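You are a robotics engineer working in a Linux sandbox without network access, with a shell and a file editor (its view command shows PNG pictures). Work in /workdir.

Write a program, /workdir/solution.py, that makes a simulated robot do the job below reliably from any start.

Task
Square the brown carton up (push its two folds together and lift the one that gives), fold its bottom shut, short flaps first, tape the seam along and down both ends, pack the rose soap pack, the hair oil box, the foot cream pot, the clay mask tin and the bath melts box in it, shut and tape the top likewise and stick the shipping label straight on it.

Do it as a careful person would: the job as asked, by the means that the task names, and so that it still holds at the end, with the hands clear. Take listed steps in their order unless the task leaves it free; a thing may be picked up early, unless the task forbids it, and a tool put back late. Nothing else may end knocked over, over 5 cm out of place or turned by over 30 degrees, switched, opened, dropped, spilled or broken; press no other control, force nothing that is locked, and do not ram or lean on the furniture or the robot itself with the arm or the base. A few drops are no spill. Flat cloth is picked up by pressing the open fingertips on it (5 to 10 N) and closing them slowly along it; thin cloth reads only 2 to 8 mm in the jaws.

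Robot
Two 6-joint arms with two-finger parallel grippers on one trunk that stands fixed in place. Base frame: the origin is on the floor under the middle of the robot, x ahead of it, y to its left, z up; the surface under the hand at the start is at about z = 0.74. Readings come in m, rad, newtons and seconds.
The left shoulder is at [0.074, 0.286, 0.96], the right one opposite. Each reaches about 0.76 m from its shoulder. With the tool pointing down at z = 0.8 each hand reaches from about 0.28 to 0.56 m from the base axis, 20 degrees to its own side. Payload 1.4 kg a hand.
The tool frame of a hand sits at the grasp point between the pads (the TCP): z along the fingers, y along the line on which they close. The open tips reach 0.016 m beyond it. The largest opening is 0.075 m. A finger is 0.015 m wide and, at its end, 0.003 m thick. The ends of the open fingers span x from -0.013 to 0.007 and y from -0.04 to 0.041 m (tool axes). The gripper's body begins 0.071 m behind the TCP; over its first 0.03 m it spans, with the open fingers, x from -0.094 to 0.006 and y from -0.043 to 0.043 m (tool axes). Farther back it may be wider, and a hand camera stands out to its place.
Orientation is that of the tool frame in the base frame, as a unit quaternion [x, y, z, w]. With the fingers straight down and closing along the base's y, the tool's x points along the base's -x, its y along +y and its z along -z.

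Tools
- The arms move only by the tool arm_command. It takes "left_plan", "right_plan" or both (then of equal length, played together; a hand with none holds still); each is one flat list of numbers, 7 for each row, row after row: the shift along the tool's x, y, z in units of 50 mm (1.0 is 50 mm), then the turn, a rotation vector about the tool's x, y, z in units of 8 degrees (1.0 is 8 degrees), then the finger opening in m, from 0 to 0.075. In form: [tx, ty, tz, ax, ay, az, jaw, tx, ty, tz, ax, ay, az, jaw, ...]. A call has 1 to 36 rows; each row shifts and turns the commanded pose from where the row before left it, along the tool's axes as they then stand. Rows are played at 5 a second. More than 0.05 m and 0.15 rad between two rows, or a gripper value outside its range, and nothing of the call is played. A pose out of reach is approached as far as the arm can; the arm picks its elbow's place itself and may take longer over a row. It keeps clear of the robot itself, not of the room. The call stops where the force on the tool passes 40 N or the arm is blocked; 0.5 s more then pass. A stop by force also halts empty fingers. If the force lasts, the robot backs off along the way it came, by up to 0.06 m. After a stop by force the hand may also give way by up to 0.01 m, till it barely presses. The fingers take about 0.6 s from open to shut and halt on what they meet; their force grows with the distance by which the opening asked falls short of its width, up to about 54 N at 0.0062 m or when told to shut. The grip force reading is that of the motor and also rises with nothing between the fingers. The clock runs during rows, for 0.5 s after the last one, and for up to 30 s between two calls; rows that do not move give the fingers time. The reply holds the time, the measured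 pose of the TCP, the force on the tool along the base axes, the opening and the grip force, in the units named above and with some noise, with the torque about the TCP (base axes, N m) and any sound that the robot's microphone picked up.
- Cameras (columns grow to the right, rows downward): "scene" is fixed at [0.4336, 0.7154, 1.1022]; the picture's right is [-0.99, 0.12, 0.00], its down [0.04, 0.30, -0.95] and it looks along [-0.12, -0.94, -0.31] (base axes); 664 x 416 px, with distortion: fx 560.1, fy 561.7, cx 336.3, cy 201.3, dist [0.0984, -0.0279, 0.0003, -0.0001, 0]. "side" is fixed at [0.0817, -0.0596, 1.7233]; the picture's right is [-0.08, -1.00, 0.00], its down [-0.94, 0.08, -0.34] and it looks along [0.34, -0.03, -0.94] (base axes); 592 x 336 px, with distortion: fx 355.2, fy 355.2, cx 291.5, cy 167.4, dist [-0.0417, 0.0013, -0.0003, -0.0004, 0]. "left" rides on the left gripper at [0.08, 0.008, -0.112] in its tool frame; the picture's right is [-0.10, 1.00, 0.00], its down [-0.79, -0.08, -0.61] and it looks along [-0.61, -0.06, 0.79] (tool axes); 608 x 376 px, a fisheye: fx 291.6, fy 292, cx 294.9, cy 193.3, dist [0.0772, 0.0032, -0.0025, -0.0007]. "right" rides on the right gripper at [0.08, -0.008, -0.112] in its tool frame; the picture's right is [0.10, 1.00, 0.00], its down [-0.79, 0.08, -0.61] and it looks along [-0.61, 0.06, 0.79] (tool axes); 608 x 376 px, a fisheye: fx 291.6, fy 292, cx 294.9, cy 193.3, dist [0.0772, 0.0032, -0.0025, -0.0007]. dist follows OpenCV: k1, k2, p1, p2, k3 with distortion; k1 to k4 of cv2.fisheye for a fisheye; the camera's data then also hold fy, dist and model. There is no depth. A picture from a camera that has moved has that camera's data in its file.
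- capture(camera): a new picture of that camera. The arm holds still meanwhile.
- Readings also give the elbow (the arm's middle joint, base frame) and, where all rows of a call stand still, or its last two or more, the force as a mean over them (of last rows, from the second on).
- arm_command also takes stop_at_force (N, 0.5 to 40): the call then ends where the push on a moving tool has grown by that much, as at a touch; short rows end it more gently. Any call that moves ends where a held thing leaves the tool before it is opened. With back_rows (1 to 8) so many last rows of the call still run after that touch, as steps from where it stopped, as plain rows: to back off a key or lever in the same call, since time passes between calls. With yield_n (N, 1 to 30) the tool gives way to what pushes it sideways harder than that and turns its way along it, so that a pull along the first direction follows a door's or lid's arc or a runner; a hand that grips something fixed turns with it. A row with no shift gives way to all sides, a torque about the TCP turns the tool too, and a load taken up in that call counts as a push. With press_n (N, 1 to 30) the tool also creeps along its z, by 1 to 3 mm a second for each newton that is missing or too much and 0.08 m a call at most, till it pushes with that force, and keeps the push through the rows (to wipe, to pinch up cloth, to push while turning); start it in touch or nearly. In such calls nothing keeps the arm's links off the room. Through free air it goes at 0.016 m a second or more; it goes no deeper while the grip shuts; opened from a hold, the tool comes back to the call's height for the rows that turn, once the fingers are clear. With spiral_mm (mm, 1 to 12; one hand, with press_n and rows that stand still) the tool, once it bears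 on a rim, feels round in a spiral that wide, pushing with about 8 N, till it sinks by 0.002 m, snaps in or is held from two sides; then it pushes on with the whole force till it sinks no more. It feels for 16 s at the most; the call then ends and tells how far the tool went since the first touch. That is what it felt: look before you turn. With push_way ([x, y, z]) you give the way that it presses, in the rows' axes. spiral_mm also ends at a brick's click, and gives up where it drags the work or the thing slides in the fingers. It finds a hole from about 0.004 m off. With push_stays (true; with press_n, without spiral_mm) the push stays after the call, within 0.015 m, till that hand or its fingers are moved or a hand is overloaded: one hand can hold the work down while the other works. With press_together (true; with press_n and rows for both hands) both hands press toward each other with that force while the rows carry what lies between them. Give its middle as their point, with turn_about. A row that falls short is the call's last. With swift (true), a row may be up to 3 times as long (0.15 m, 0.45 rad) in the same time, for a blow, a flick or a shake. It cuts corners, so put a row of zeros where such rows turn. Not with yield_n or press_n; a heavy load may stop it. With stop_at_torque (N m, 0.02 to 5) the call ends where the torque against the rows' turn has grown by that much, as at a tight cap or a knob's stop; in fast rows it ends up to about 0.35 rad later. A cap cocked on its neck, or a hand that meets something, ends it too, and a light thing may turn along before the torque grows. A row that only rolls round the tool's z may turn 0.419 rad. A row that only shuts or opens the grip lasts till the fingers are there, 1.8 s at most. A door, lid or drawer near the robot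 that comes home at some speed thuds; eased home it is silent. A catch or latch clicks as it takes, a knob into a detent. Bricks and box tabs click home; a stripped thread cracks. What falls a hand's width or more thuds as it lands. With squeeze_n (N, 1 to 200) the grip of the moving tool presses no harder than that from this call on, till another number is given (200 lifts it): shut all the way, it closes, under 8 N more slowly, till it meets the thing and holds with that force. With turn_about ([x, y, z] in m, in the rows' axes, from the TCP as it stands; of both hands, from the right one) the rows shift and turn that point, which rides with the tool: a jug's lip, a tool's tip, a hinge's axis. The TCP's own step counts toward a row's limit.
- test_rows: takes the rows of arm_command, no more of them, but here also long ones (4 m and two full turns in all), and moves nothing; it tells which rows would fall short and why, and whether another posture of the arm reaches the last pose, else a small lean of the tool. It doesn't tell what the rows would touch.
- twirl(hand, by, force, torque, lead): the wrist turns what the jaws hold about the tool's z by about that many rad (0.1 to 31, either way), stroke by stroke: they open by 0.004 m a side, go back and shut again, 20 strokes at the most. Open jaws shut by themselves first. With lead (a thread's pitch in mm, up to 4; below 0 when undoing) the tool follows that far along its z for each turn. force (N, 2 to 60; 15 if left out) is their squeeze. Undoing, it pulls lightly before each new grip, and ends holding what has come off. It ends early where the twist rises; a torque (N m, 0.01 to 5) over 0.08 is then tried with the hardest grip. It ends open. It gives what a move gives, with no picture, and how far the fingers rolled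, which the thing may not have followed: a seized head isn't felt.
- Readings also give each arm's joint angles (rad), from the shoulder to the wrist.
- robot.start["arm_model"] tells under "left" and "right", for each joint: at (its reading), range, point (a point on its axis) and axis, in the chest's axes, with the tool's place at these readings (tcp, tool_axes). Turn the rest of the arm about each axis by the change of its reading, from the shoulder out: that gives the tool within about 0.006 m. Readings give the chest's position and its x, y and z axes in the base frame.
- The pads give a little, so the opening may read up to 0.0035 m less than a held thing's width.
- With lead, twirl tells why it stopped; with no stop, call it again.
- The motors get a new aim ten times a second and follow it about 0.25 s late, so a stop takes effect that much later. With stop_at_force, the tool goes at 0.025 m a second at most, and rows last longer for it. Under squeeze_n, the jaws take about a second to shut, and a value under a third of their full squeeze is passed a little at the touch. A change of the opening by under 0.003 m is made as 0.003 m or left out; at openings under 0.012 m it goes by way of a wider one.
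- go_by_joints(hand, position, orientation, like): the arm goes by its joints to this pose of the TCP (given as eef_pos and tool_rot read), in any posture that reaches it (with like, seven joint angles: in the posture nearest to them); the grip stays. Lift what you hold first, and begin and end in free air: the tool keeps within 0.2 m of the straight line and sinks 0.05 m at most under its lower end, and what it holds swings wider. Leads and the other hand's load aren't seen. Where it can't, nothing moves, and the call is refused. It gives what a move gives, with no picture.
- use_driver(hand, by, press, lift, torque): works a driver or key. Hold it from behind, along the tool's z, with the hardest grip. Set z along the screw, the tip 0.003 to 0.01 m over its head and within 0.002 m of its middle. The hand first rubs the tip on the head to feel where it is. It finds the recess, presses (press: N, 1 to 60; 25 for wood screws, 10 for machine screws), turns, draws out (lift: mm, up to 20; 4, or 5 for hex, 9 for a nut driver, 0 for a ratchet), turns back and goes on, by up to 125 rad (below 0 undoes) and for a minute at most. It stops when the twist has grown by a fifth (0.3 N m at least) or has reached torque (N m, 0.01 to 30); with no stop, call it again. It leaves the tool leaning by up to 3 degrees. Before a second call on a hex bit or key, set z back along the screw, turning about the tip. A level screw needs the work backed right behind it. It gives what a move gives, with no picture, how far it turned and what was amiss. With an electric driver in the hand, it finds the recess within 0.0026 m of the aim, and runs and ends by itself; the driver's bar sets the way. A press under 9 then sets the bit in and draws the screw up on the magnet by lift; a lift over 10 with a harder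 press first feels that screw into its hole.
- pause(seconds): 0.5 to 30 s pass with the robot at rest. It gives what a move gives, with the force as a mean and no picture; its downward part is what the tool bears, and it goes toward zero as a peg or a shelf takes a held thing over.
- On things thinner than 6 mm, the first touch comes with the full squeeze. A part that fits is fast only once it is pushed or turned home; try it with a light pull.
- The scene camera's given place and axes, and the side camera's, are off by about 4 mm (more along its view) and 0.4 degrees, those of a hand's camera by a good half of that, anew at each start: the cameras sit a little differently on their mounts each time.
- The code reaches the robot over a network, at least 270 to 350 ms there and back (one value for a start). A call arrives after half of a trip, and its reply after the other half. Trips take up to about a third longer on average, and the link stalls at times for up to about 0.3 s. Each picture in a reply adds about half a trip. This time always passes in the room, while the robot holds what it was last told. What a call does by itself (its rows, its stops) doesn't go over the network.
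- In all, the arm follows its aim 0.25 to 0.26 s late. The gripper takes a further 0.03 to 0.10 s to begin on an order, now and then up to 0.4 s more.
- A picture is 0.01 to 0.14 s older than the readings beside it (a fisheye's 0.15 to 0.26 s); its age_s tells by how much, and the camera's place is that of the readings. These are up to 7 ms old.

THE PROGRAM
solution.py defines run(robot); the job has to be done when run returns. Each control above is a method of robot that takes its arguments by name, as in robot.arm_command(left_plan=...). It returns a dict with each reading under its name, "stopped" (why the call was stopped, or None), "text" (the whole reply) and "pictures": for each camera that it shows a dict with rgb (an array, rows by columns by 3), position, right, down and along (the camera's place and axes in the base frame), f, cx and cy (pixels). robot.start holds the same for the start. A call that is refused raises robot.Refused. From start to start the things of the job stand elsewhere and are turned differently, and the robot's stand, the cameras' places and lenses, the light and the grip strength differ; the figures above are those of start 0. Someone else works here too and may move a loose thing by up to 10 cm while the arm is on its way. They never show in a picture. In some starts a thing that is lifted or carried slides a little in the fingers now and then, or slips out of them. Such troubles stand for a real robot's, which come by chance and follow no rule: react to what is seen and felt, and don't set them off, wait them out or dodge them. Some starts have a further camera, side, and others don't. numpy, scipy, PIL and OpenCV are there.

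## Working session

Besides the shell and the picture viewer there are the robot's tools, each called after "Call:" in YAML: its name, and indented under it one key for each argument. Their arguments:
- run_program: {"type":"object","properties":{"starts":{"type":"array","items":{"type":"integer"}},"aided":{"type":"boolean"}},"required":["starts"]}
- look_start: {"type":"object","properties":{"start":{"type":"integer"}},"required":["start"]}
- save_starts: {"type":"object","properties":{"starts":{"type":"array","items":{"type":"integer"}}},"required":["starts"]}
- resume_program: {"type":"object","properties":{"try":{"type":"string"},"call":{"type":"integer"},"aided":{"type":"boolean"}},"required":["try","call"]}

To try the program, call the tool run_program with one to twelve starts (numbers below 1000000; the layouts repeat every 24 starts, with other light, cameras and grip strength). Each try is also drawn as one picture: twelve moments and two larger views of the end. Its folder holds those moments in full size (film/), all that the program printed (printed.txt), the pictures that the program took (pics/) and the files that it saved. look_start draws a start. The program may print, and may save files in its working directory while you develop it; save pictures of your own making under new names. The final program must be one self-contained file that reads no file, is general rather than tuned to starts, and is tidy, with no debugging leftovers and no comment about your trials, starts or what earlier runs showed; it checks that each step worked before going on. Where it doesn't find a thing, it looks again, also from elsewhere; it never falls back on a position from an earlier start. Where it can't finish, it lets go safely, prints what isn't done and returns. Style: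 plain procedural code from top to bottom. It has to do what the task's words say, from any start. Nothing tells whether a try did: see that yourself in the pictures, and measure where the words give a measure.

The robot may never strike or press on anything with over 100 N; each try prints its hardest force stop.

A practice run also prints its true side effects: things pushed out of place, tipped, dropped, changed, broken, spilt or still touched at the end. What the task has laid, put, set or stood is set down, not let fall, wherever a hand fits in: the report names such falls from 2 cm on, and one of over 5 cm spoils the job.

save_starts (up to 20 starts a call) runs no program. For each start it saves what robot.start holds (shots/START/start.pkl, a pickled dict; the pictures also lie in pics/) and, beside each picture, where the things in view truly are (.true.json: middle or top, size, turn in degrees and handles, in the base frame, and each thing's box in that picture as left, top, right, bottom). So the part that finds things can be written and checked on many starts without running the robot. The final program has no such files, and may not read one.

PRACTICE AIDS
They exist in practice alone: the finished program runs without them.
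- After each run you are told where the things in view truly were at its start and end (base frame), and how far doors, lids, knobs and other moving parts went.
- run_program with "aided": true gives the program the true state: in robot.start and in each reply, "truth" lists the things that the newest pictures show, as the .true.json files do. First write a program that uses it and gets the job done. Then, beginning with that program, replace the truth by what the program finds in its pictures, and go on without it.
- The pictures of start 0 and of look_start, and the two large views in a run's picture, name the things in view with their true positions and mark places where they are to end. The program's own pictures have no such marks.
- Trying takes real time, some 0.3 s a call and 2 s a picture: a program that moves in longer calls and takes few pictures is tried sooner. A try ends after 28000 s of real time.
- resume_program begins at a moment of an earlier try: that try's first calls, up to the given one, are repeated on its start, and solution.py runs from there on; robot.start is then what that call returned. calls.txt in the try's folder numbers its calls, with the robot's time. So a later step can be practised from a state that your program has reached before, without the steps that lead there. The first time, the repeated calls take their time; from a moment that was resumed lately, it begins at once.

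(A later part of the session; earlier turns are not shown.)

```bash
cd /workdir; cat src/p8_track.py src/p9a_square.py src/p9b_stand.py src/p9c_shut.py src/p9z_job.py
```

```text
# ---------------------------------------------------------- keeping track of things
# The carton's frame lies on the table under it: s (axis u) runs along it to the
# right, and t (axis v) across it, away from the robot.

def axes():
    R = turn(Z, S["places"]["carton"][2])
    return R[:, 0], R[:, 1]


def at(s, t, z):
    return apply(flat(*S["places"]["carton"][:3], TABLE), [s, t, z])


def lying(x, y, yaw, shear):
    return moved(lying_frame(x, y, yaw, shear), carton_blocks(shear, lower=S["lower"]))


def hinge_height():
    """How high the upper rim of the standing carton is over the table."""
    return 2 * HALF_HEIGHT + (BOARD / 2 if S["lower"][0] else FLAP)


def standing(x, y, yaw, shear, *upper):
    T = flat(x, y, yaw, TABLE + hinge_height() - HALF_HEIGHT)
    return moved(T, carton_blocks(shear, upper, S["lower"]))


def expect(shape, *values):
    """Note the form that the carton has, or should have by now."""
    S["shape"], S["places"]["carton"] = shape, np.array(values, float)
    S["things"]["carton"] = shape(*values)


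def all_but(*names):
    return [b for name, some in S["things"].items() if name not in names for b in some]


def look_at(hand, target, away=0.2):
    """Bring a hand's camera to where it has a good view of a point."""
    out = unit((target - arm_base(hand)) * [1, 1, 0])

    def viewing(more, swing, lean):
        way = turn(Z, swing * SIDE[hand]) @ out
        z = sin(lean) * way - cos(lean) * Z
        return [frame(target - (away + more) * z, pointing(z, -way))]

    how, _ = choose(hand, viewing, grid([0, 0.06, 0.12], [0, -25, 25], [35, 20, 50, 5]), enough=0.02)
    travel(hand, viewing(*how)[0], exact=False)


def free_hands():
    """The hands that hold nothing and are clear of the carton."""
    return [hand for hand in HANDS if S["held"][hand] is None
            and block_gap(arm_balls(hand, joints(hand)), S["things"].get("carton", [])) > 0.012]


def other_views(target, away, hands=HANDS):
    """Pictures of a place from elsewhere, by hands that are free. They go back afterwards."""
    pics = []
    for hand in hands:
        before = S["aim"][hand]
        if hand in free_hands():
            with contextlib.suppress(Failed):
                look_at(hand, target, away)
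                pics.append(snap(hand))
            travel(hand, before, exact=False)
    return pics


def snaps(*hands):
    return [snap(name) for name in (*fixed_cameras(), *hands)]


def support(pics, blocks, cover):
    """The share of a shape's edges that the pictures show."""
    weights = [each[-1] for each in sightings(pics, blocks, cover, 2)]
    return sum(w.sum() for w in weights) / (sum(len(w) for w in weights) + 10)


def fit_carton(pics, guess):
    spread = [0.015, 0.015, 5, 6, 8, 8, 8, 8][:len(guess)]
    return fit(pics, S["shape"], guess, spread, all_but("carton"), (18, 12, 8, 5, 3, 2.5))[:2]


def search_carton(pics, values, swing):
    """Guesses at where the carton has got to, by its colour."""
    x, y, yaw, *form = values
    inside = filling(S["shape"](0, 0, 0, *form), 3)
    low, high = inside.min(0), inside.max(0)
    around = ring(*(low + high)[:2] / 2, TABLE, *(high - low)[:2] * 0.65 + 0.02, 16)
    near = np.arange(-0.12, 0.13, 0.03)
    found = search(pics, [(inside, CARD, 0.85), (around, WOOD, 0.15)],
                   grid(x + near, y + near, yaw + np.arange(-swing, swing + 1, 10)), (0.03, 0.03, 10), 2)
    return [np.r_[place + [0, 0, more], form] for place, _ in found for more in (0, -12, 12)]


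def see_carton(*hands, scan=()):
    """Find the carton anew, scanning some values (index, choices). Tells whether it has moved."""
    before = S["places"]["carton"]
    pics = snaps(*hands)
    for attempt, needed in enumerate((0.45, 0.4, 0.33)):
        if attempt:
            pics += other_views(at(0, 0, 0.08), 0.18 + 0.07 * attempt)
        values = before.copy()
        for k, choices in scan:
            tries = [np.where(np.arange(len(values)) == k, choice, values) for choice in choices]
            values = max(tries, key=lambda v: support(pics, S["shape"](*v), all_but("carton")))
        values, share = fit_carton(pics, values)
        #D log("   seen", values, "%.2f" % share, compare(values))
        if share < 0.45:
            others = [fit_carton(pics, guess) for guess in search_carton(pics, values, 30 + 30 * attempt)]
            values, share = max([(values, share)] + others, key=lambda each: each[1])
            #D log("   searched", values, "%.2f" % share, compare(values))
        if share > needed:
            expect(S["shape"], *values)
            return np.linalg.norm((values - before)[:3] * [1, 1, 0.003]) > 0.015
    raise Failed("the carton is not seen")


def see_thing(name, *hands):
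    """Find a thing on the table anew. Tells whether it has moved."""
    x, y, yaw = before = S["places"][name]
    pics = snaps(*hands)
    for attempt in range(4):
        if attempt:
            aside = 0.06 * (attempt - 1) * turn(Z, 150 * attempt)[0]
            pics += other_views(np.array([x, y, TABLE]) + aside, 0.24)
        for span, count, needed in ((0.021, 1, 0.5), (0.14 + 0.05 * attempt, 3, 0.3)):
            place, quality = locate(name, pics, (x - span, x + span), (y - span, y + span), count)
            #D log("   seen", name, place, "%.2f" % quality, compare_thing(name, place))
            if quality > needed:
                if name in GOODS:
                    place[2] = yaw + wrap(place[2] - yaw, 180) * (not GOODS[name][1])
                remember(name, place)
                return np.linalg.norm((place - before)[:2]) > 0.015
    raise Failed("the %s is not seen" % name)


def approach(hovers, opening, name="carton"):
    """Bring hands to the poses that hovers() gives, anew if the thing turns out to have moved."""
    for _ in range(4):
        poses = hovers()
        for hand in sorted(poses, key=lambda hand: -ease(hand, poses[hand], opening, [name])):
            travel(hand, poses[hand], opening, exact=False)
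        if not (see_carton(*poses) if name == "carton" else see_thing(name, *poses)):
            return
    raise Failed("the %s does not stay in its place" % name)


# ------------------------------------------------------- squaring the carton up

def leaning(lean, out):
    """Tool axes that point down, lean toward the carton's left end and reach outward."""
    v = axes()[1]
    return turn(v, lean) @ pointing(sin(out) * v - cos(out) * Z, -v)


def fold_stop(out, t, lean, s=-0.113, z=0.0, push=None):
    """The shut left fingers on the table at the left fold."""
    return touch("left", at(s, t, z), leaning(-lean, out), (0.007, 0.003), push)


def fold_lifter(roll, out, t, s, z, push=None):
    """The shut right fingers with a corner of their end at the right fold."""
    return touch("right", at(s, t, z), leaning(20, out) @ turn(Z, roll), (0.007, 0.003), push)


def choose_stop():
    def stop_poses(*how):
        return [fold_stop(*how, -0.115, 0.01), fold_stop(*how, -0.128, 0.04), fold_stop(*how, -0.135, 0.1)]

    return choose("left", stop_poses, grid([15, 0, 30, -15, 45], [-0.02, 0.02, -0.045, 0.04], [34, 30, 24]),
                  0, ("carton", "table", "arm"), 0.012)[0]


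def crack_open(level):
    """Push the folds together and lift the right one. Tells whether the carton gave."""
    how = {}

    def lifter_poses(*way):
        return [fold_lifter(*way, s, z) for s, z in ((0.26, 0.01), (0.26, 0.08), (0.18, 0.13))]

    def hovers():
        how["left"] = choose_stop()
        how["right"] = choose("right", lifter_poses, grid([0, 35], [20, 35, 5], [-0.01, -0.035, 0.02]),
                              0, ("carton", "table", "arm"), 0.008)[0]
        return {"left": fold_stop(*how["left"], z=0.09),
                "right": fold_lifter(*how["right"], 0.262, 0.09)}

    approach(hovers, 0.0)
    L, R, u = how["left"], how["right"], axes()[0]
    move(fold_stop(*L, z=0.006), fold_lifter(*R, 0.263, 0.009))
    settle(*HANDS, within=0.001)
    feel("left", -0.012 * Z)
    move(fold_stop(*L, push=-3 * Z), fold_lifter(*R, 0.26, level), step=0.005)
    settle("right", within=0.0007)
    move(right=fold_lifter(*R, 0.254, level), step=0.005)
    settle("right", within=0.0007)

    def pushed(height, newtons):
        reach = np.sqrt(0.36 ** 2 - height ** 2)
        along = (reach * u + height * Z) / 0.36
        return (fold_stop(*L, push=0.7 * max(newtons - 4, 0) * u - (3 + 0.2 * newtons) * Z),
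                fold_lifter(*R, reach - 0.109, height + level, -newtons * along))

    def gap():
        return np.linalg.norm(apply(pose("left"), 0.016 * Z) - apply(pose("right"), 0.016 * Z))

    move(*zip(pushed(0, 0), pushed(0.002, 4), pushed(0.02, 6)), step=0.005)
    move(*pushed(0.08, 7), step=0.015)
    before = gap()
    for newtons in range(13, 32, 3):
        move(*pushed(0.08, newtons), step=0.005)
        gave = gap() < before - 0.001 * newtons
        #D log("   %d N gap %.1f" % (newtons, 1000 * (before - gap())))
        if gave:
            break
    if gave:
        arc = [fold_lifter(*R, 0.103 + 0.15 * cos(shear), 0.003 + 0.15 * sin(shear), -push * u)
               for shear, push in ((45, 5), (62, 3), (50, 0), (25, 0))]
        move([fold_stop(*L, push=-3 * Z)] * len(arc), arc, step=0.015)
    else:
        move(*zip(pushed(0.08, 5), pushed(0.005, 3)), step=0.015)
    move([fold_stop(*L, -0.118, 0.005), fold_stop(*L, -0.12, 0.09)],
         [fold_lifter(*R, 0.262, 0.06), fold_lifter(*R, 0.262, 0.13)])
    return gave


def on_corner(roll, out, t, shear, shift=0.0, push=None):
    """The shut right fingers with their side on the upper right corner of the lying carton."""
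    roll = np.interp(shear, [30, 60], [roll, 0])
    R = leaning(np.interp(shear, [20, 60, 100, 134], [15, -10, -36, -40]), out) @ turn(Z, roll)
    corner = at(0.108 + 0.1535 * cos(shear) + shift, t, 0.004 + 0.1535 * sin(shear))
    T = frame(corner - R @ [0.007 * sin(roll), 0.01, -0.012], R)
    return T if push is None else loaded("right", T, push, corner)


def lean_over():
    """Lean the opened carton well past square, so that it springs back to square."""
    how = {}

    def corner_poses(*way):
        first = S["places"]["carton"][3]
        return [on_corner(*way, first, 0.012), *[on_corner(*way, shear) for shear in (45, 60, 90, 135)]]

    def hovers():
        how["left"] = choose_stop()
        how["right"] = choose("right", corner_poses, grid([0, 35], [15, 30, 0], [-0.005, -0.03, 0.02]),
                              0, ("carton", "arm"), 0.008)[0]
        return {"right": shifted(on_corner(*how["right"], S["places"]["carton"][3], 0.012), 0.06 * Z)}

    def crowded(shift):
        points = filling(lying(*at(shift, 0, 0)[:2], yaw, 135)[9:], 6)
        return block_gap(np.c_[points, np.full(len(points), 0.012)], all_but("carton")) < 0

    approach(hovers, 0.0)
    L, R, u = how["left"], how["right"], axes()[0]
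    yaw, first = S["places"]["carton"][2:]
    shift = next((shift for shift in (0, 0.02) if not crowded(shift)), 0.04)
    #D log("   shift", shift)
    travel("left", fold_stop(*L, -0.122, 0.06), 0.0, exact=False)
    go("left", fold_stop(*L, -0.118, 0.006))
    feel("left", -0.012 * Z)
    move(right=[on_corner(*R, first, 0.012), on_corner(*R, first, 0.003)])
    arc = [on_corner(*R, shear, -0.007, -push * u - down * Z) for shear, push, down in
           ((first, 1, 0), (30, 2, 0), (45, 3, 0), (60, 3, 1), (75, 3, 2), (85, 3, 3))
           if shear >= min(first, 80)]
    move([fold_stop(*L, -0.116, push=-3 * Z)] * len(arc), arc, step=0.015)
    #D show("85"); tru()
    if shift:
        move([fold_stop(*L, -0.114, 0.002, 2 * u), fold_stop(*L, shift - 0.116, 0.002, 3 * u)],
             [on_corner(*R, 85, more - 0.007, -3 * u - 3 * Z) for more in (0, shift)], step=0.01)
    move(right=[on_corner(*R, 95, shift - 0.007, -3 * u - down * Z) for down in (4, 11)], step=0.008)
    #D show("95"); tru()
    move(left=[fold_stop(*L, shift - 0.126, 0.006), fold_stop(*L, shift - 0.135, 0.05),
               fold_stop(*L, -0.16, 0.12)], step=0.015)
    #D show("left off"); tru()
    expect(lying, *at(shift, 0, 0)[:2], yaw, 100)
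    park("left")
    move(right=[on_corner(*R, shear, -0.007, -push * u - down * Z) for shear, push, down in
                ((107, 2, 9), (120, 1, 7), (133, 0, 5))], step=0.012)
    #D show("deep"); tru()
    wait(15)
    move(right=[on_corner(*R, 120), on_corner(*R, 100), shifted(on_corner(*R, 90, 0.01), 0.02 * Z),
                shifted(on_corner(*R, 85, 0.01), 0.1 * Z)], step=0.015)
    expect(lying, *S["places"]["carton"][:3], 88)
    look_at("left", at(-0.03, -0.05, 0.08), 0.22)
    see_carton(*HANDS, scan=[(3, range(2, 112, 5))])


def square_up():
    for level in (0.0092, 0.0104, 0.0082, 0.0096, 0.011, 0.0088):
        if S["shape"] is flat_carton and crack_open(level):
            expect(lying, *at(-0.005, 0, 0)[:2], S["places"]["carton"][2], 20)
            see_carton(*HANDS, scan=[(3, range(2, 40, 3))])
            if S["places"]["carton"][3] < 10:
                expect(flat_carton, *S["places"]["carton"][:3])
    if S["shape"] is flat_carton:
        raise Failed("the carton does not open")
    #D mark("crack")
    for enough in (78, 72, 68):
        lean_over()
        if S["places"]["carton"][3] > enough:
            return
    raise Failed("the carton does not stay square")


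# ------------------------------------------------------- standing the carton up

def flap_grip(hinge, yaw, rise, slant=35, s=-0.04, reach=0.053, back=0.0):
    """The left hand, from the left, on a long flap that rises by some degrees from pointing at the robot."""
    u, v, _ = turn(Z, yaw).T
    along = sin(rise) * Z - cos(rise) * v
    z = cos(slant) * u - sin(slant) * along
    return frame(hinge + s * u + reach * along - back * z, pointing(z, -along))


def work_place(best_x, elbow_room=0.0):
    """A free place for the standing carton, near to where both hands reach it best."""
    places = grid(np.arange(0.33, 0.5, 0.01), np.arange(-0.24 if elbow_room else -0.22, -0.08, 0.01), [-66, -62, -58, -54, -50])
    floor = grid(np.linspace(-0.11, 0.11, 9), np.linspace(-0.08, 0.08, 7), [TABLE + 0.02], [0])
    balls = put(flat(*places.T), floor)
    crowding = np.maximum(0.025 - block_gap(balls, all_but("carton")), 0)
    overhang = np.maximum(S["edge"] - balls[..., 0].min(1) - 0.02, 0)
    cramped = np.maximum(-0.04 - apply(inverse(flat(*places.T)), arm_base("left"))[:, 1], 0)
    cost = (((places - [best_x, -0.17, -58]) / [0.04, 0.08, 8]) ** 2).sum(1)
    cost += (crowding / 0.008) ** 2 + (overhang / 0.008) ** 2 + (cramped / 0.02) ** 2
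    goods = [b for name in GOODS for b in S["things"].get(name, [])]
    cost += (np.maximum(elbow_room - block_gap(balls, goods), 0) / 0.025) ** 2
    return places[np.argmin(cost)]


def stand_up(x, y, yaw):
    """Take the lying carton by its upper flap, let it hang from that and set it down."""
    how = []

    def grip_at(rise, slant, drop=0.0, back=0.0):
        shear = S["places"]["carton"][3]
        height = 0.005 + 0.15 * sin(shear) - drop * 0.053 * sin(rise)
        return flap_grip(at(0.15 * cos(shear), -HALF_HEIGHT, height), S["places"]["carton"][2],
                         rise, slant, back=back)

    def gripping(*way):
        return [grip_at(*way, 1, 0.09), grip_at(*way, 1), grip_at(*way)]

    def hovers():
        how[:] = choose("left", gripping, grid([25, 32, 40], [35, 28, 42]), 0.07, ("carton",), 0.012)[0]
        return {"left": grip_at(*how, 1, 0.09)}

    park("right")
    approach(hovers, 0.07)
    rise, slant = how
    go("left", grip_at(*how, 1))
    for opening, drop in ((0.04, 0.5), (0.012, 0)):
        S["jaw"]["left"] = opening
        move(left=grip_at(*how, drop), step=0.006)
    grip("left", 0.0)
    #D show("pinch"); tru()
    first, shear = S["places"]["carton"][2:]
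    start = at(0.15 * cos(shear), -HALF_HEIGHT, 0.005 + 0.15 * sin(shear))
    end = apply(flat(x, y, yaw, TABLE), [0.075 * cos(shear), HALF_WIDTH + BOARD / 2, hinge_height()])

    def lift(part):
        high = (1 - part) * at(0.15 * cos(shear), 0, hinge_height() + 0.074) + part * (end + 0.074 * Z)
        return [flap_grip(start + (high - start) * k + 0.02 * sin(180 * k) * Z,
                          first + (yaw - first) * part * k, rise + (110 - rise) * k, slant)
                for k in np.linspace(0.125, 1, 8)]

    part = next((part for part in (0, 0.35, 0.7)
                 if joints_for("left", np.array(lift(part)))[1].min() > 0.08), 1)
    move(left=lift(part), step=0.02)
    #D log("part", part); show("hanging"); tru()
    move(left=flap_grip(end + 0.06 * Z, yaw, 110, slant), step=0.02)
    move(left=[flap_grip(end + 0.03 * Z, yaw, 103, slant), flap_grip(end + 0.01 * Z, yaw, 95, slant),
               flap_grip(end, yaw, 90, slant)], step=0.012)
    #D show("down"); tru()
    expect(standing, x, y, yaw, shear, 0, 0, 0, 0)
    see_carton("left")


def let_flap_go():
    grip("left", 0.03)
    slide("left", -0.08 * S["aim"]["left"][:3, 2])


# ------------------------------------------------------------ shutting the flaps

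NEAR, RIGHT, FAR, LEFT = range(4)


def hinge(k):
    """The middle of an upper flap's hinge, and the way in which it shuts."""
    u, v = axes()
    inward = (v, -u, -v, u)[k]
    out = (HALF_WIDTH, HALF_LENGTH)[k % 2] + BOARD / 2
    return at(0, 0, hinge_height() - 0.004 * (k % 2)) - out * inward, inward


def on_flap(hand, k, angle, reach, R, spot=(0, 0), push=0, aside=0 * X):
    """The fingers' end on the outer face of an upper flap that is folded by an angle."""
    middle, inward = hinge(k)
    normal = cos(angle) * inward - sin(angle) * Z
    point = middle + aside + reach * (sin(angle) * inward + cos(angle) * Z) - 0.003 * normal
    return reaching(hand, point, R, spot, push * normal)


def from_left(lean):
    u = axes()[0]
    return pointing(sin(lean) * u - cos(lean) * Z, -u)


def from_near(lean):
    v = axes()[1]
    return pointing(sin(lean) * v - cos(lean) * Z, -v)


def right_flap_grip(rise=0.0, shift=0.0):
    return reaching("right", hinge(RIGHT)[0] + (0.042 + rise) * Z + shift * axes()[0], from_near(24))


def left_folder(angle, reach, push=0):
    lean, x = np.interp(angle, [30, 90], [45, 31]), np.interp(angle, [22, 67], [-0.008, 0.007])
    return on_flap("left", LEFT, angle, reach, from_left(lean), (x, 0), push)


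def right_folder(angle, reach, push=0):
    return on_flap("right", RIGHT, angle, reach, from_near(10), (0, 0), push, 0.005 * axes()[1])


def wall_stop(gap, rise=0.0, push=0):
    """The left fingertips against the left wall."""
    point = at(-HALF_LENGTH - BOARD - gap, 0, hinge_height() - 0.016 + rise)
    return reaching("left", point, from_left(48), (-0.008, 0), push * axes()[0])


def long_flap_grip(k, angle, back=0.0):
    rise = 90 + (angle if k == NEAR else -angle)
    slant = 30 if S["lower"][0] else 15
    return flap_grip(hinge(k)[0], S["places"]["carton"][2], rise, slant, -0.095, 0.047, back)


def across_short_flaps(rise=0.0, t=-0.008, s=-0.055, out=20):
    """The right fingers lying over both short flaps."""
    u = axes()[0]
    R = turn(u, out) @ pointing(-sin(35) * u - cos(35) * Z, -u)
    t -= 0.5 * rise * np.tan(np.radians(out))
    return reaching("right", at(s, t, hinge_height() - 0.002 + rise), R, (-0.008, 0))


def presser(k, rise, push=0):
    """The shut right fingers over a long flap."""
    point = at(0.02, 0.032 if k == FAR else -0.032, hinge_height() + 0.003 + rise)
    return reaching("right", point, from_near(12), push=-push * Z)


def astride_seam(rise, down=0, along=0, s=-0.08):
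    """The open left fingertips on both long flaps."""
    point = at(s, 0, hinge_height() + 0.002 + rise)
    return reaching("left", point, from_left(55), (0.007, 0), along * axes()[0] - down * Z)


def flap_angles():
    return S["places"]["carton"][4:]


def see_flaps(hands, **ranges):
    """Look at the carton after some flaps were folded to within ranges of angles."""
    values = S["places"]["carton"].copy()
    scan = [(4 + WALLS.index(name), range(low, high + 1, 8)) for name, (low, high) in ranges.items()]
    for k, choices in scan:
        values[k] = np.median(choices)
    expect(standing, *values)
    see_carton(*hands, scan=scan)


def fold_short_flaps():
    u = axes()[0]
    S["jaw"]["left"] = 0.0
    travel("left", left_folder(-25, 0.11), 0.0, exact=False)
    move(left=left_folder(-18, 0.062))
    move(left=[left_folder(angle, 0.06) for angle in range(0, 91, 15)], step=0.015)
    move(left=[left_folder(90, 0.05), left_folder(105, 0.05, 3)], step=0.015)
    move(left=[left_folder(45, 0.07), left_folder(0, 0.085), wall_stop(0.03, 0.07)])
    grip("right", 0.03)
    move(right=right_flap_grip(0.07))
    see_flaps(HANDS, left=(35, 75))
    S["jaw"].update(left=0.05, right=0.0)
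    move([wall_stop(0.02, 0.03), wall_stop(0.008)], [right_folder(-25, 0.11), right_folder(-22, 0.065)])
    settle(*HANDS)
    arc = ((-5, 0), (0, 1), (15, 4), (30, 5), (45, 5), (60, 5), (75, 5), (90, 4))
    move([wall_stop(0, 0, push * cos(angle)) for angle, push in arc],
         [right_folder(angle, 0.06, push) for angle, push in arc], step=0.015)
    #D show("right 90"); tru()
    S["jaw"]["left"] = 0.0
    move(left=[wall_stop(0.02), wall_stop(0.02, 0.06), left_folder(40, 0.075)])
    crease_short_flaps()


def fold_spread_flaps():
    """Both hands fold the short flaps in, each pushing against the other."""
    def hovers():
        return {"left": left_folder(flap_angles()[LEFT] - 12, 0.125),
                "right": right_folder(flap_angles()[RIGHT] - 12, 0.125)}

    approach(hovers, 0.0)
    arcs = [np.linspace(flap_angles()[k] - 22, 75, 9) for k in (LEFT, RIGHT)]
    move(left_folder(arcs[0][0], 0.085), right_folder(arcs[1][0], 0.085))
    move([left_folder(angle, 0.06, 3) for angle in arcs[0][1:]],
         [right_folder(angle, 0.06, 3) for angle in arcs[1][1:]], step=0.015)
    crease_short_flaps()


def crease_short_flaps():
    """Bend both short flaps well past level, so that they stay low."""
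    move([left_folder(angle, 0.05, 4) for angle in (90, 105, 122)],
         [right_folder(angle, 0.05, 4) for angle in (90, 105, 125)], step=0.015)
    #D show("deep"); tru()
    wait(10)
    move([left_folder(90, 0.05), left_folder(45, 0.07), left_folder(5, 0.12)],
         [right_folder(90, 0.05), right_folder(45, 0.08), right_folder(25, 0.13)])
    see_flaps(HANDS, left=(-3, 85), right=(-3, 85))
    if min(flap_angles()[[LEFT, RIGHT]]) < 40:
        raise Failed("the short flaps are not folded")


def press_down(k):
    """The right hand takes a half shut long flap over from the left one and shuts it."""
    go("right", presser(k, 0.045))
    move(right=presser(k, 0.024, 4), step=0.01)
    grip("left", 0.01)
    move(left=long_flap_grip(k, 62, 0.06))
    move(right=presser(k, 0, 10), step=0.01)


def fold_far_flap():
    """The left hand folds the far flap, while the right one keeps the short flaps down."""
    travel("left", long_flap_grip(FAR, flap_angles()[FAR], 0.07), 0.04, exact=False)
    go("left", long_flap_grip(FAR, flap_angles()[FAR]))
    grip("left", 0.0)
    move(left=long_flap_grip(FAR, -8))
    travel("right", across_short_flaps(0.09, s=-0.025), 0.0, exact=False)
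    go("right", across_short_flaps(0.05))
    move(right=across_short_flaps(), step=0.015)
    settle("right")
    #D show("chord"); tru()
    move(left=long_flap_grip(FAR, 45))
    move(right=[across_short_flaps(0.03, -0.012), across_short_flaps(0.095, -0.012, -0.035, 35)])
    move(left=long_flap_grip(FAR, 62))
    move(right=presser(FAR, 0.08))
    press_down(FAR)


def fold_long_flaps():
    if flap_angles()[FAR] < 30:
        fold_far_flap()
    else:
        travel("right", presser(FAR, 0.08), 0.0)
        move(right=presser(FAR, 0, 10), step=0.01)
    see_flaps(("left",), far=(90, 90), left=(90, 90), right=(90, 90))
    travel("left", long_flap_grip(NEAR, flap_angles()[NEAR], 0.07), 0.04, exact=False)
    go("left", long_flap_grip(NEAR, flap_angles()[NEAR]))
    grip("left", 0.0)
    move(left=[long_flap_grip(NEAR, angle) for angle in np.linspace(flap_angles()[NEAR], 62, 5)])
    move(right=[presser(FAR, 0.075), presser(NEAR, 0.075)])
    press_down(NEAR)
    wait(5)
    move(right=presser(NEAR, 0.1))
    see_flaps(HANDS, near=(3, 67), far=(3, 67))
    if min(flap_angles()[[NEAR, FAR]]) < 30:
        raise Failed("the long flaps are not folded")


def hold_seam():
    travel("left", astride_seam(0.065, s=-0.1), 0.05, exact=False)
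    go("left", astride_seam(0.055))
    move(left=astride_seam(0, 18), step=0.012)
    #D show("astride"); tru()
    see_flaps(HANDS, near=(90, 90), far=(90, 90))


def grip_right_flap():
    approach(lambda: {"right": right_flap_grip(0.07)}, 0.05)
    go("right", right_flap_grip())
    grip("right", 0.0)


def square_by_flaps():
    """With the far flap in the left hand, bring the right wall to a right angle."""
    x, y, yaw, shear, *upper = S["places"]["carton"]
    skew = HALF_WIDTH * cos(shear)
    expect(standing, *at(skew, 0, 0)[:2], yaw, 90, *upper)
    move(right=right_flap_grip(0, 0.7 * skew), step=0.008)
    go("right", right_flap_grip())
    #D show("squared"); tru()
    let_flap_go()


def fold_first_short_flaps():
    if S["shape"] is lying:
        stand_up(*work_place(0.37))
        grip_right_flap()
        square_by_flaps()
        fold_short_flaps()
    else:
        fold_spread_flaps()


# ---------------------------------------------------------------------- the job

def clear_hands(slipped=False):
    """Put back what is held, let go of everything and draw both hands back."""
    if S["load"]:
        name, hand, hold = S["load"]
        if slipped:
            T = pose(hand) @ inverse(hold)
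            remember(name, np.r_[T[:2, 3], heading(T)])
        elif name == "gun":
            put_gun_down(S["places"][name])
        else:
            lay_good(name, hand, hold, S["places"][name])
    S["load"] = None
    for hand in HANDS:
        carry(hand)
        if hand not in free_hands():
            grip(hand, min(OPEN, width(hand) + 0.01))
            with contextlib.suppress(Failed):
                slide(hand, -0.06 * S["aim"][hand][:3, 2])
    for hand in HANDS:
        park(hand)


def look_carton_over():
    """See what form the carton has now."""
    if S["shape"] is standing:
        see_flaps((), **dict.fromkeys(WALLS, (-45, 91)))
    elif S["shape"] is lying:
        see_carton(scan=[(3, range(2, 112, 5))])


def attempt(step, *what):
    """Do a step, and after a mishap clear the hands, look and do it again."""
    for tries_left in (2, 1, 0):
        try:
            return step(*what)
        except (Failed, S["robot"].Refused) as trouble:
            print("Trouble: %s." % trouble)
            #D log("TROUBLE [%d]" % D["n"], trouble); tru()
            clear_hands(isinstance(trouble, Slipped))
            if not tries_left:
                raise
            look_carton_over()


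JOB = [("find the things", survey),
       ("bring the goods within reach", gather_goods),
       ("square the carton up", square_up),
       ("fold the short bottom flaps", fold_first_short_flaps),
       ("fold the long bottom flaps", fold_long_flaps),
       ("tape the bottom", tape_seam),
       ("turn the carton over", tip_over),
       ("open its top", open_for_packing),
       *[("pack the " + name, pack_good, name) for name in GOODS],
       ("fold the short top flaps", fold_spread_flaps),
       ("fold the long top flaps", fold_long_flaps),
       ("tape the top", tape_seam),
       ("stick the label on", stick_label),
       ("put the tape gun back", put_gun_back),
       ("draw the hands back", clear_hands)]


def run(robot):
    #D robot = Proxy(robot)
    begin(robot)
    for k, (_, step, *what) in enumerate(JOB):
        try:
            attempt(step, *what)
            #D mark("%d" % k, JOB[k][0])
        except (Failed, robot.Refused):
            print("Not done: %s." % ", ".join(words for words, *_ in JOB[k:]))
            return
    print("The carton is packed, sealed and labelled.")
```

```bash
cd /workdir; cat src/p9d_tape.py src/p9e_turn.py src/p9g_label.py; cat src/dev.py
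```

```text
# ----------------------------------------------------------------------- taping
# The gun's frame lies in its roller: x points away from the handle and y to the roll's side.

GUN_GRIP = frame([-0.193, 0.0315, -0.008], pointing([sin(20), 0, -cos(20)], X))
ROLLER = 0.012


def gun_balls():
    return np.vstack([rod((-0.175, 0.0315, 0), (-0.28, 0.0315, 0), 0.018),
                      rod((0, 0, -0.018), (0, 0, 0.018), 0.012),
                      *[np.vstack([rod((-0.02, 0.015, z), (-0.06, 0.03, z), 0.02),
                                   np.c_[ring(-0.103, 0.06, z, 0.035, 0.035), np.full(10, 0.02)]])
                        for z in (-0.01, 0.01)]])


def roller_at(s, z, slope, push=(0, 0)):
    """The right hand with the roller in the seam's plane and the handle rising to the left."""
    u, v = axes()
    R = np.c_[cos(slope) * u - sin(slope) * Z, cos(slope) * Z + sin(slope) * u, -v]
    point = at(s, 0, hinge_height() + 0.002 + z)
    return loaded("right", frame(point, R) @ S["gun grip"], push[0] * u + push[1] * Z, point)


def roller_place():
    """Where the roller is: s, t and its height over the lid."""
    lid = flat(*S["places"]["carton"][:3], TABLE + hinge_height() + 0.002)
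    return (inverse(lid) @ pose("right") @ inverse(S["gun grip"]))[:3, 3]


def handle_grip(place, over, rise=0.0):
    """The right hand on the lying gun's handle, for work with its camera over the roll."""
    T = flat(*place, GUN_HEIGHT + rise) @ GUN_GRIP
    if over:
        return T
    return reaching("right", apply(T, 0.016 * Z), T[:3, :3] @ turn(Z, 180))


def swung(place, angle, nearer, left):
    """The gun's place when it is turned about its roll and shifted."""
    T = turned(flat(*place), apply(flat(*place), [-0.103, 0.06, 0]), Z, angle)
    return np.r_[T[:2, 3] + [-nearer, left], place[2] + angle]


def grip_gun(over):
    for _ in range(3):
        before = S["places"]["gun"]
        approach(lambda: {"right": handle_grip(S["places"]["gun"], over, 0.09)}, 0.06, "gun")
        if np.linalg.norm((S["places"]["gun"] - before)[:2]) > 0.025:
            S["gun's own place"] = S["gun's own place"] + S["places"]["gun"] - before
        go("right", handle_grip(S["places"]["gun"], over))
        grip("right", 0.0)
        if 0.017 < width("right") < 0.026:
            return
        let_gun_go()
    raise Failed("the tape gun cannot be gripped")


def let_gun_go():
    S["load"] = None
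    carry("right")
    grip("right", 0.06)
    slide("right", -0.055 * S["aim"]["right"][:3, 2])


def shift_gun(goal):
    """Slide the gun over the table to another place."""
    grip_gun(False)
    go("right", flat(*goal, 0.001) @ inverse(flat(*S["places"]["gun"])) @ S["aim"]["right"], step=0.012)
    remember("gun", goal)
    let_gun_go()


def gun_shift():
    """The least turn and shift after which the wrist can take the gun the right way round."""
    def taking(*how):
        place = swung(S["places"]["gun"], *how)
        return [handle_grip(place, True, rise) for rise in (0, 0.12)] + [handle_grip(place, False)]

    def has_room(how):
        T = flat(*swung(S["places"]["gun"], *how), GUN_HEIGHT)
        return (apply(T, [-0.11, 0.05, 0])[0] > S["edge"] + 0.06
                and block_gap(put(T, gun_balls()), all_but("gun")) > 0.04)

    options = grid(range(0, 71, 5), [0, 0.03, 0.06, 0.09], [0, 0.025, 0.05, 0.075, 0.1])
    options = [how for how in options if not any(how) or has_room(how)]
    return choose("right", taking, sorted(options, key=lambda how: how @ [1, 300, 400]),
                  0.06, ("gun", "table", "arm"), 0.012)[0]


def ready_gun():
    look_at("right", apply(flat(*S["places"]["gun"], TABLE), [-0.13, 0.04, 0]))
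    see_thing("gun", "right")
    S.setdefault("gun's own place", S["places"]["gun"])
    how = gun_shift()
    if any(how):
        shift_gun(swung(S["places"]["gun"], *np.add(how, [3, 0, 0.004])))


def carry_gun(hold):
    S["gun grip"], S["load"] = hold, ("gun", "right", hold)
    carry("right", put(inverse(hold), gun_balls()), 3.9, apply(inverse(hold), [-0.12, 0.05, 0]))


def see_gun_in_hand():
    """Find how the gun sits in the fingers. Tells whether it is still there."""
    def shape(*slip):
        middle = frame(GUN_GRIP[:3, 3])
        T = pose("right") @ inverse(GUN_GRIP) @ middle @ nudge(np.array(slip)) @ inverse(middle)
        return moved(T @ frame(-GUN_HEIGHT * Z), gun_blocks(0, 0, 0))

    S["held"]["right"] = None
    pics = snaps(*HANDS)
    slip, share = max((fit(pics, shape, [0, 0, 0, 0, droop, 0], [0.008, 0.001, 0.005, 1.5, 6, 1.5],
                           all_but(), (12, 8, 5, 3, 2.5))[:2] for droop in (0, 8, -8)),
                      key=lambda each: each[1])
    carry_gun(inverse(shape(*slip)[2][0]) @ pose("right"))
    #D log("   in hand", slip, "%.2f" % share)
    return share > 0.25 and width("right") > 0.015


def take_gun():
    grip_gun(True)
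    del S["things"]["gun"]
    carry_gun(GUN_GRIP)
    slide("right", 0.1 * Z)
    travel("right", roller_at(0.17, 0.02, 90))
    if not see_gun_in_hand():
        raise Failed("the tape gun does not sit right in the hand")


def put_gun_down(place):
    T = flat(*place, GUN_HEIGHT) @ S["gun grip"]
    travel("right", shifted(T, 0.09 * Z))
    go("right", shifted(T, 0.012 * Z))
    move(right=T, step=0.004)
    carry("right", S["held"]["right"])
    move(right=shifted(T, -0.001 * Z), step=0.004)
    #D show("laid")
    remember("gun", place)
    let_gun_go()


def roll(way, drift):
    """Lead the roller through (s, z, slope, push to the right, push up), making up for its drift."""
    for s, z, slope, *push in way:
        for _ in range(3):
            T = flat(0, 0, S["places"]["carton"][2])
            done = move(right=shifted(roller_at(s, z, slope, push), apply(T, drift)), step=0.008)
            miss = ([s, 0, z] - roller_place()) * [push[0] == 0, 1, push[1] == 0]
            drift[:] = np.clip(drift + 0.6 * done * miss.clip(-0.01, 0.01), -0.015, 0.015)
            #D (abs(miss).max() > 0.008 or not done) and log("   [%d] roll" % D["n"], int(s * 1000), int(z * 1000), "at", *np.round(1000 * roller_place()).astype(int), "drift", *np.round(1000 * drift).astype(int), "F", *np.round(force("right") @ T[:3, :3]).astype(int), "rips", rips())
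            if any(push) or np.abs(miss).max() < 0.005:
                break


def rips():
    """How often the tape has been heard to come off the roll."""
    return "".join(S["heard"]).count("rip")


def lid_holder(s, along, across, twist, rise=0.0, push=None):
    """The shut left fingers on the far long flap, leaning away from the seam."""
    u, v = axes()
    z = along * u - across * v - Z
    return touch("left", at(s, 0.056, hinge_height() + 0.002 + rise),
                 turn(z, twist) @ pointing(z, -Z), (0.007, 0), push)


def choose_holder():
    """The gun's slope at the left end, and the way to hold the lid that leaves it most room."""
    options = grid([-0.05, -0.085], [0.8, 1.3], [0.6, 1.0, 1.4], [0, -40, -80])
    q, room = joints_for("left", np.array([lid_holder(*how) for how in options]))
    left, found = arm_balls("left", q, 0.0), []
    for slope in (33, 24, 15):
        poses = np.array([roller_at(s, z, slope) for s, z in ((-0.09, 0.012), (-0.125, 0.012), (-0.125, -0.06))])
        right, spare = joints_for("right", poses)
        arm, laden = (arm_balls("right", right, with_load=load).reshape(-1, 4) for load in (False, True))
        score = np.min([0.2 * room, ball_gap(left, laden), ball_gap(left, arm) - 0.02], 0)
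        score = np.minimum(score, min(0.2 * spare.min(), block_gap(arm, ROBOT_FRAME) + 0.015, 0.025))
        found.append((score.max(), slope, options[score.argmax()]))
    #D log("holder", [(round(float(a), 3), b) for a, b, c in found])
    return max(found, key=lambda each: each[0] + 0.0003 * each[1])[1:]


def lay_tape():
    end = HALF_LENGTH + BOARD
    side = end + ROLLER
    drift = np.zeros(3)
    go("right", [roller_at(side + 0.03, -0.02, 97), roller_at(side + 0.015, -0.075, 97)])
    roll([(side + 0.005, -0.075, 97, 0, 0)], drift)
    for z, push in ((-0.075, 4), (-0.07, 7), (-0.05, 7), (-0.03, 7), (-0.015, 7), (-0.004, 6)):
        move(left=astride_seam(0, 22, 0.6 * push))
        roll([(side, z, 97, -push, 0)], drift)
    move(left=astride_seam(0, 20, 1))
    roll([(side - 0.002, -0.002, 97, -1, 0), (side - 0.004, 0.008, 95, -1, 0), (end, 0.012, 91, 0, 0),
          (end - 0.012, ROLLER, 87, 0, -3), (0.07, ROLLER, 82, 0, -7), (0.02, ROLLER, 78, 0, -7)], drift)
    #D show("half"); gun_truth()
    slope, how = choose_holder()
    move(left=[astride_seam(0.01), astride_seam(0.04, s=-0.095)])
    park("left")
    roll([(s, ROLLER, np.interp(s, [-0.09, 0.02], [slope, 78]), 0, -7)
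          for s in np.linspace(0.005, -0.09, 8)], drift)
    see_carton()
    travel("left", lid_holder(*how, 0.03), 0.0)
    move(left=lid_holder(*how, 0, -22 * Z), step=0.01)
    #D show("held")
    roll([(-0.102, ROLLER, slope, 0, -4), (-side - 0.005, 0.014, slope, 0, 0),
          (-side - 0.005, -0.002, slope, 0, 0)], drift)
    for z, push in ((-0.004, 4), (-0.008, 7), (-0.022, 8), (-0.036, 8), (-0.05, 8)):
        move(left=lid_holder(*how, 0, -22 * Z - 0.6 * push * axes()[0]))
        roll([(-side, z, slope, push, 0)], drift)
    #D show("down"); gun_truth()
    move(left=lid_holder(*how, 0, -22 * Z))
    move(right=roller_at(-side - 0.008, -0.052, slope), step=0.008)
    move(left=lid_holder(*how, 0.04))
    park("left")
    cut_tape(slope)


def cut_tape(slope):
    """Tip the gun forward till its blade cuts the tape."""
    side = HALF_LENGTH + BOARD + ROLLER
    before = "".join(S["heard"]).count("snap")
    for steep, z in ((45, -0.055), (55, -0.062), (65, -0.066), (75, -0.066), (85, -0.066)):
        go("right", roller_at(-side - 0.008, z, steep), step=0.008)
        #D show("steep %d" % steep); snap("scene"); log("     true stz", *np.round(1000 * roller_place()).astype(int), "rips", rips())
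        if "".join(S["heard"]).count("snap") > before:
            break
    move(right=[roller_at(-side - 0.025, -0.05, steep), roller_at(-side - 0.03, 0.03, steep)], step=0.01)
    see_carton()


def tape_seam():
    hold_seam()
    ready_gun()
    #D mark("ready")
    take_gun()
    before = rips()
    lay_tape()
    put_gun_down(S["places"]["gun"])
    #D log("   rips", rips() - before); inspect_ends()
    look_at("left", at(0, 0, hinge_height()))
    see_flaps(("left",), near=(35, 91), far=(35, 91))
    if rips() < before + 8 or min(flap_angles()[[NEAR, FAR]]) < 78:
        raise Failed("the tape does not hold the seam")


def put_gun_back():
    see_thing("gun", "right")
    for _ in range(2):
        if np.linalg.norm((S["places"]["gun"] - S["gun's own place"]) * [1, 1, 0.002]) > 0.02:
            shift_gun(S["gun's own place"])
            see_thing("gun", "right")


# ------------------------------------------------------- turning the carton over

def on_end_wall(hand, angle, gap=0.0, rise=0.0, push=0):
    """Fingertips on an end wall of the carton that has tipped away by an angle."""
    u = axes()[0]
    depth = (HALF_HEIGHT + FLAP) * cos(angle) + (HALF_WIDTH + BOARD + 0.02) * sin(angle)
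    point = at(-SIDE[hand] * (HALF_LENGTH + BOARD + gap), angle / 90 * 0.04 - 0.02, depth + rise)
    if hand == "left":
        return touch(hand, point, turn(u, 38 - angle) @ from_left(55), (-0.008, 0), push * u)
    return reaching(hand, point, leaning(36, 25), push=-push * u)


def tip_over():
    """Hold the carton between its end walls and lay it on its far wall."""
    def both(*steps, **options):
        return move(*[[on_end_wall(hand, *step) for step in steps] for hand in HANDS], **options)

    if S["shape"] is lying:
        return
    approach(lambda: {hand: on_end_wall(hand, 0, 0.035, 0.04) for hand in HANDS}, 0.0)
    S["jaw"]["left"] = 0.05
    both((0, 0.025), (0, 0.008))
    settle(*HANDS)
    both((0, 0, 0, 3), (0, 0, 0, 11), step=0.005)
    both(*[(angle, 0, 0.022, 11) for angle in range(0, 46, 15)], step=0.012)
    both(*[(angle, 0, 0.022, 11) for angle in range(60, 91, 15)], step=0.012)
    both((90, 0, -0.003, 11), (90, 0, -0.003, 2), step=0.005)
    #D show("down"); tru()
    both((90, 0.03), (90, 0.045, 0.07))
    S["lower"] = (90, 90, 90, 90)
    expect(lying, *at(0, 0.02, 0)[:2], S["places"]["carton"][2], 90)
    see_carton(*HANDS)


# -------------------------------------------------------------------- labelling

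def label_grip(T, lean, side, back=0.0, rise=0.0):
    """The left fingers on the near end of a label that lies in the frame T."""
    z = sin(lean) * X - cos(lean) * Z
    return T @ tip_at([-0.044 - back, 0, rise], pointing(z, side * Y))


def on_feeder():
    return flat(*S["places"]["label"], TABLE + 0.075)


def on_lid():
    return flat(*at(0, -0.035, 0)[:2], S["places"]["carton"][2], TABLE + hinge_height() + 0.003)


def label_shows(hand, T):
    """Whether a hand's camera sees the label lying in a frame."""
    pic = snap(hand)
    points = apply(T, grid(np.linspace(-0.02, 0.05, 8), np.linspace(-0.03, 0.03, 7), [0]))
    score = colour_scores([pic], [likeness(pic, PAPER)], points[None])[0]
    #D log("   label shows %.2f" % score)
    return score > 0.15


def take_label():
    how = []

    def taking(side, lean):
        return [label_grip(on_feeder(), lean, side, *more) for more in ((0.05, 0), (0, 0), (-0.02, 0.08))]

    def hovers():
        how[:] = choose("left", taking, grid([1, -1], [65, 75, 55, 45]), 0.04, ("label",))[0][::-1]
        return {"left": label_grip(on_feeder(), *how, 0.06, 0.04)}

    park("right")
    approach(hovers, 0.04, "label")
    go("left", label_grip(on_feeder(), *how, 0.045))
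    go("left", label_grip(on_feeder(), *how), step=0.012)
    grip("left", 0.0)
    #D show("pinch")
    move(left=label_grip(on_feeder(), *how, -0.04, 0.12), step=0.008)
    if label_shows("left", on_feeder()):
        raise Failed("the label has not come off its feeder")
    return how[1]


def on_label(along, across, rise, push=0):
    """The shut right fingers over the label."""
    return reaching("right", apply(on_lid(), [along, across, rise]), from_near(12), push=-push * Z)


def lay_label(side):
    def lowering(angle, rise=0.0):
        return label_grip(on_lid(), 58, side, 0.103 * (cos(angle) - 1), 0.1 * sin(angle) + rise)

    carry("left", rod((0, 0, 0.03), (0, 0, 0.09), 0.045))
    travel("left", lowering(45, 0.05), exact=False)
    carry("left")
    see_carton("left")
    go("left", lowering(45, 0.015))
    move(left=[lowering(angle) for angle in (42, 30, 18, 5)], step=0.008)
    #D show("lowered"); tru(); label_truth()
    travel("right", on_label(0.04, 0, 0.04), 0.0)
    for along in (0.04, 0.02, 0):
        move(right=[on_label(along, 0, 0.008), on_label(along, 0, 0.001, 6)], step=0.006)
        if along:
            move(right=on_label(along, 0, 0.008), step=0.006)
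    grip("left", 0.014)
    move(left=[shifted(lowering(5), 0.004 * Z - 0.03 * axes()[0]), astride_seam(0.03, s=-0.1)], step=0.008)
    S["jaw"]["left"] = 0.05
    move(left=[astride_seam(0.01, s=-0.093), astride_seam(0, 20, s=-0.093)], step=0.008)
    for across, end in grid([0, 0.024, -0.024], [-0.054, 0.054]):
        move(right=[on_label(0, across, 0.008), on_label(0, across, 0, 8),
                    on_label(end, across, 0, 8), on_label(end, across, 0.008)], step=0.008)
    move(astride_seam(0.05, s=-0.1), on_label(0.04, 0, 0.1))
    #D tru(); label_truth(); snaps(*HANDS)


def stick_label():
    if "label side" not in S or width("left") > 0.004:
        S["label side"] = take_label()
    lay_label(S["label side"])
    see_carton(*HANDS)
    if not label_shows("right", on_lid()):
        raise Failed("the label is not on the lid")


# ---- development aids
import builtins, pickle, os, time, json
np.set_printoptions(precision=3, suppress=True, linewidth=200)
D = dict(n=0, pics=[], truth={}, quiet=False)
def log(*a):
    if D.get('stdout'): builtins.print(*a)
    elif not D['quiet']:
        with open('log.txt', 'a') as f: builtins.print(*a, file=f)
def show(tag=''):
    log('[%d] %s t=%.0f' % (D['n'], tag, S['reading']['t']), *['| %s %d %d %d F %d %d %d w%.1f' % (h[0], *np.round(pose(h)[:3, 3] * 1000), *np.round(force(h)), width(h) * 1000) for h in HANDS])
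def keep_pic(pic):
    pic['n'] = D['n']; pic['truth'] = dict(D['truth']); pic['tag'] = '%d %s' % (D['n'], pic['name'])
    D['pics'].append({k: v for k, v in pic.items() if k not in ('tone', 'free')})
def check_path(hand, q, room):
    if room.min() < 0: log('   UNREACHABLE', hand, np.round(np.degrees(q[room.argmin()])), '%.2f' % room.min())
    g = ball_gap(arm_balls(hand, q[-1:]), arm_balls(OTHER[hand], joints_for(OTHER[hand], S['aim'][OTHER[hand]])[0])).min()
    if g < 0.005: log('   CLOSE arms %.3f' % g)
class Proxy:
    def __init__(s, r): s.r = r; s.start = r.start; s.Refused = r.Refused; s.take(r.start)
    def take(s, r):
        if 'truth' in r:
            if D.get('tn') != D['n'] - 1: D['truth'] = {}
            D['truth'] = {**D['truth'], **{t['name']: t for t in r['truth']}}; D['tn'] = D['n']; D.setdefault('seen', {}).update(D['truth'])
    def __getattr__(s, name):
        def f(**kw):
            r = getattr(s.r, name)(**kw); D['n'] += 1
            if name == 'capture': s.take(r)
            if r.get('stopped'): log('   [%d] STOPPED' % D['n'], 'touch' if 'as was asked' in r['stopped'] else r['stopped'][:100])
            h = [l[:260] for l in r.get('text', '').splitlines() if name != 'capture' and not l.startswith(('t:', 'left_', 'right_', 'chest', 'stops so', 'stopped')) and 'joints allow' not in l and not l.startswith('hardest press') and not l.startswith('heard: rip')]
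            if h: log('   [%d]' % D['n'], *h)
            return r
        return f
def save_pics():
    pickle.dump((D['pics'], plain()), open('pics.pkl', 'wb'))
def mark(name, words=''):
    if words: D['k'] = int(name) + 1
    elif 'k' in D: name += str(D['k'])
    log('== %s at call %d t=%.0f %s' % (name, D['n'], S['reading']['t'], words))
    pickle.dump((plain(), {k: v for k, v in D.items() if k != 'pics'}), open('mark_%s.pkl' % name, 'wb'))
def restore(robot, folder, name):
    s, d = pickle.load(open('%s/mark_%s.pkl' % (folder, name), 'rb')); S.clear(); S.update(s); D.update(d); S['robot'] = Proxy(robot); S.setdefault('load', None); S.setdefault('room', []); S.setdefault('weight', dict.fromkeys(HANDS, (0 * Z, Z))); S['shape'] = globals().get(S.get('shape'))
def start_no():
    return int(os.getcwd().split('start')[-1].split('_')[0])
def shear_now(T):
    for k in('right','left','back'):
        if 'brown carton %s wall'%k in T: a=T['brown carton %s wall'%k]['now']; return 180-a if k=='back' else a
    return 0
def compare(v):
    T=D['truth']; c=T.get('brown carton'); out=''
    if c:
        p=np.array(c['centre'])
        if S['shape'] is standing: p=p+(0.07675*turn(Z,c['yaw']+shear_now(T))[:,0] if not S['lower'][0] else -0.07675*turn(Z,v[2]+180-shear_now(T))[:,0])
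        out='err %d %d yaw %.1f' % (*np.round((v[:2]-p[:2])*1000), wrap(v[2]-c['yaw'],180))
    return out+' sh %d'%shear_now(T)+angles(T)
def angles(T):
    return ''.join(' %s%s=%d'%(k[13],k[13:].split()[1][0].upper(),t['now']) for k,t in sorted(T.items()) if 'flap' in k and abs(t['now'])>2 and abs(t['now']-90)>1.5)
def tru(cam='scene'):
    S['robot'].capture(camera=cam); T=D['truth']; c=T.get('brown carton',{})
    log('     true',c.get('centre'),c.get('yaw'),'tilt',c.get('tilt'),'sh %d'%shear_now(T)+angles(T))
    return T
def plain(): return {k: getattr(v, '__name__', v) for k, v in S.items() if k != 'robot'}
def compare_thing(name,v):
    t=D['truth'].get({'gun':'teal tape gun','label':'shipping label'}.get(name,name))
    return 'err %d %d yaw %.1f'%(*np.round((v[:2]-t['centre'][:2])*1000),wrap(v[2]-t['yaw'],90)) if t else ''
def gun_truth():
    T=tru(); g=T.get('teal tape gun'); G=pose('right')@inverse(S['gun grip'])
    log('     true stz',*np.round(1000*roller_place()).astype(int))
def inspect_ends():
    with contextlib.suppress(Failed): inspect_ends2()
def inspect_ends2():
    u,v=axes(); z=hinge_height()-0.02
    travel('left',frame(at(-0.15,0,z+0.07),pointing(0.8*u-0.6*Z,-u)),0.075,exact=False); snap('left'); park('left')
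    def view(a,b,c): return [frame(at(0.11+a,-b,z+0.06),pointing(-c*u+0.5*v-0.75*Z,u-v))]
    travel('right',view(*choose('right',view,grid([0.06,0.03,0],[0.03,0.08],[0.4,0.2,0]))[0])[0],0.075,exact=False); snap('right'); park('right')
def good_truth(name):
    t=D['truth'].get(name)
    return t and (np.round(1000*apply(inverse(flat(*S['places']['carton'][:3],TABLE)),t['centre'])),round(wrap(t['yaw']-S['places']['carton'][2],180)),t.get('tilt'))

def label_truth():
    t=D['truth'].get('shipping label'); log('     label',t and {k:v for k,v in t.items() if k not in('name','box')})
```

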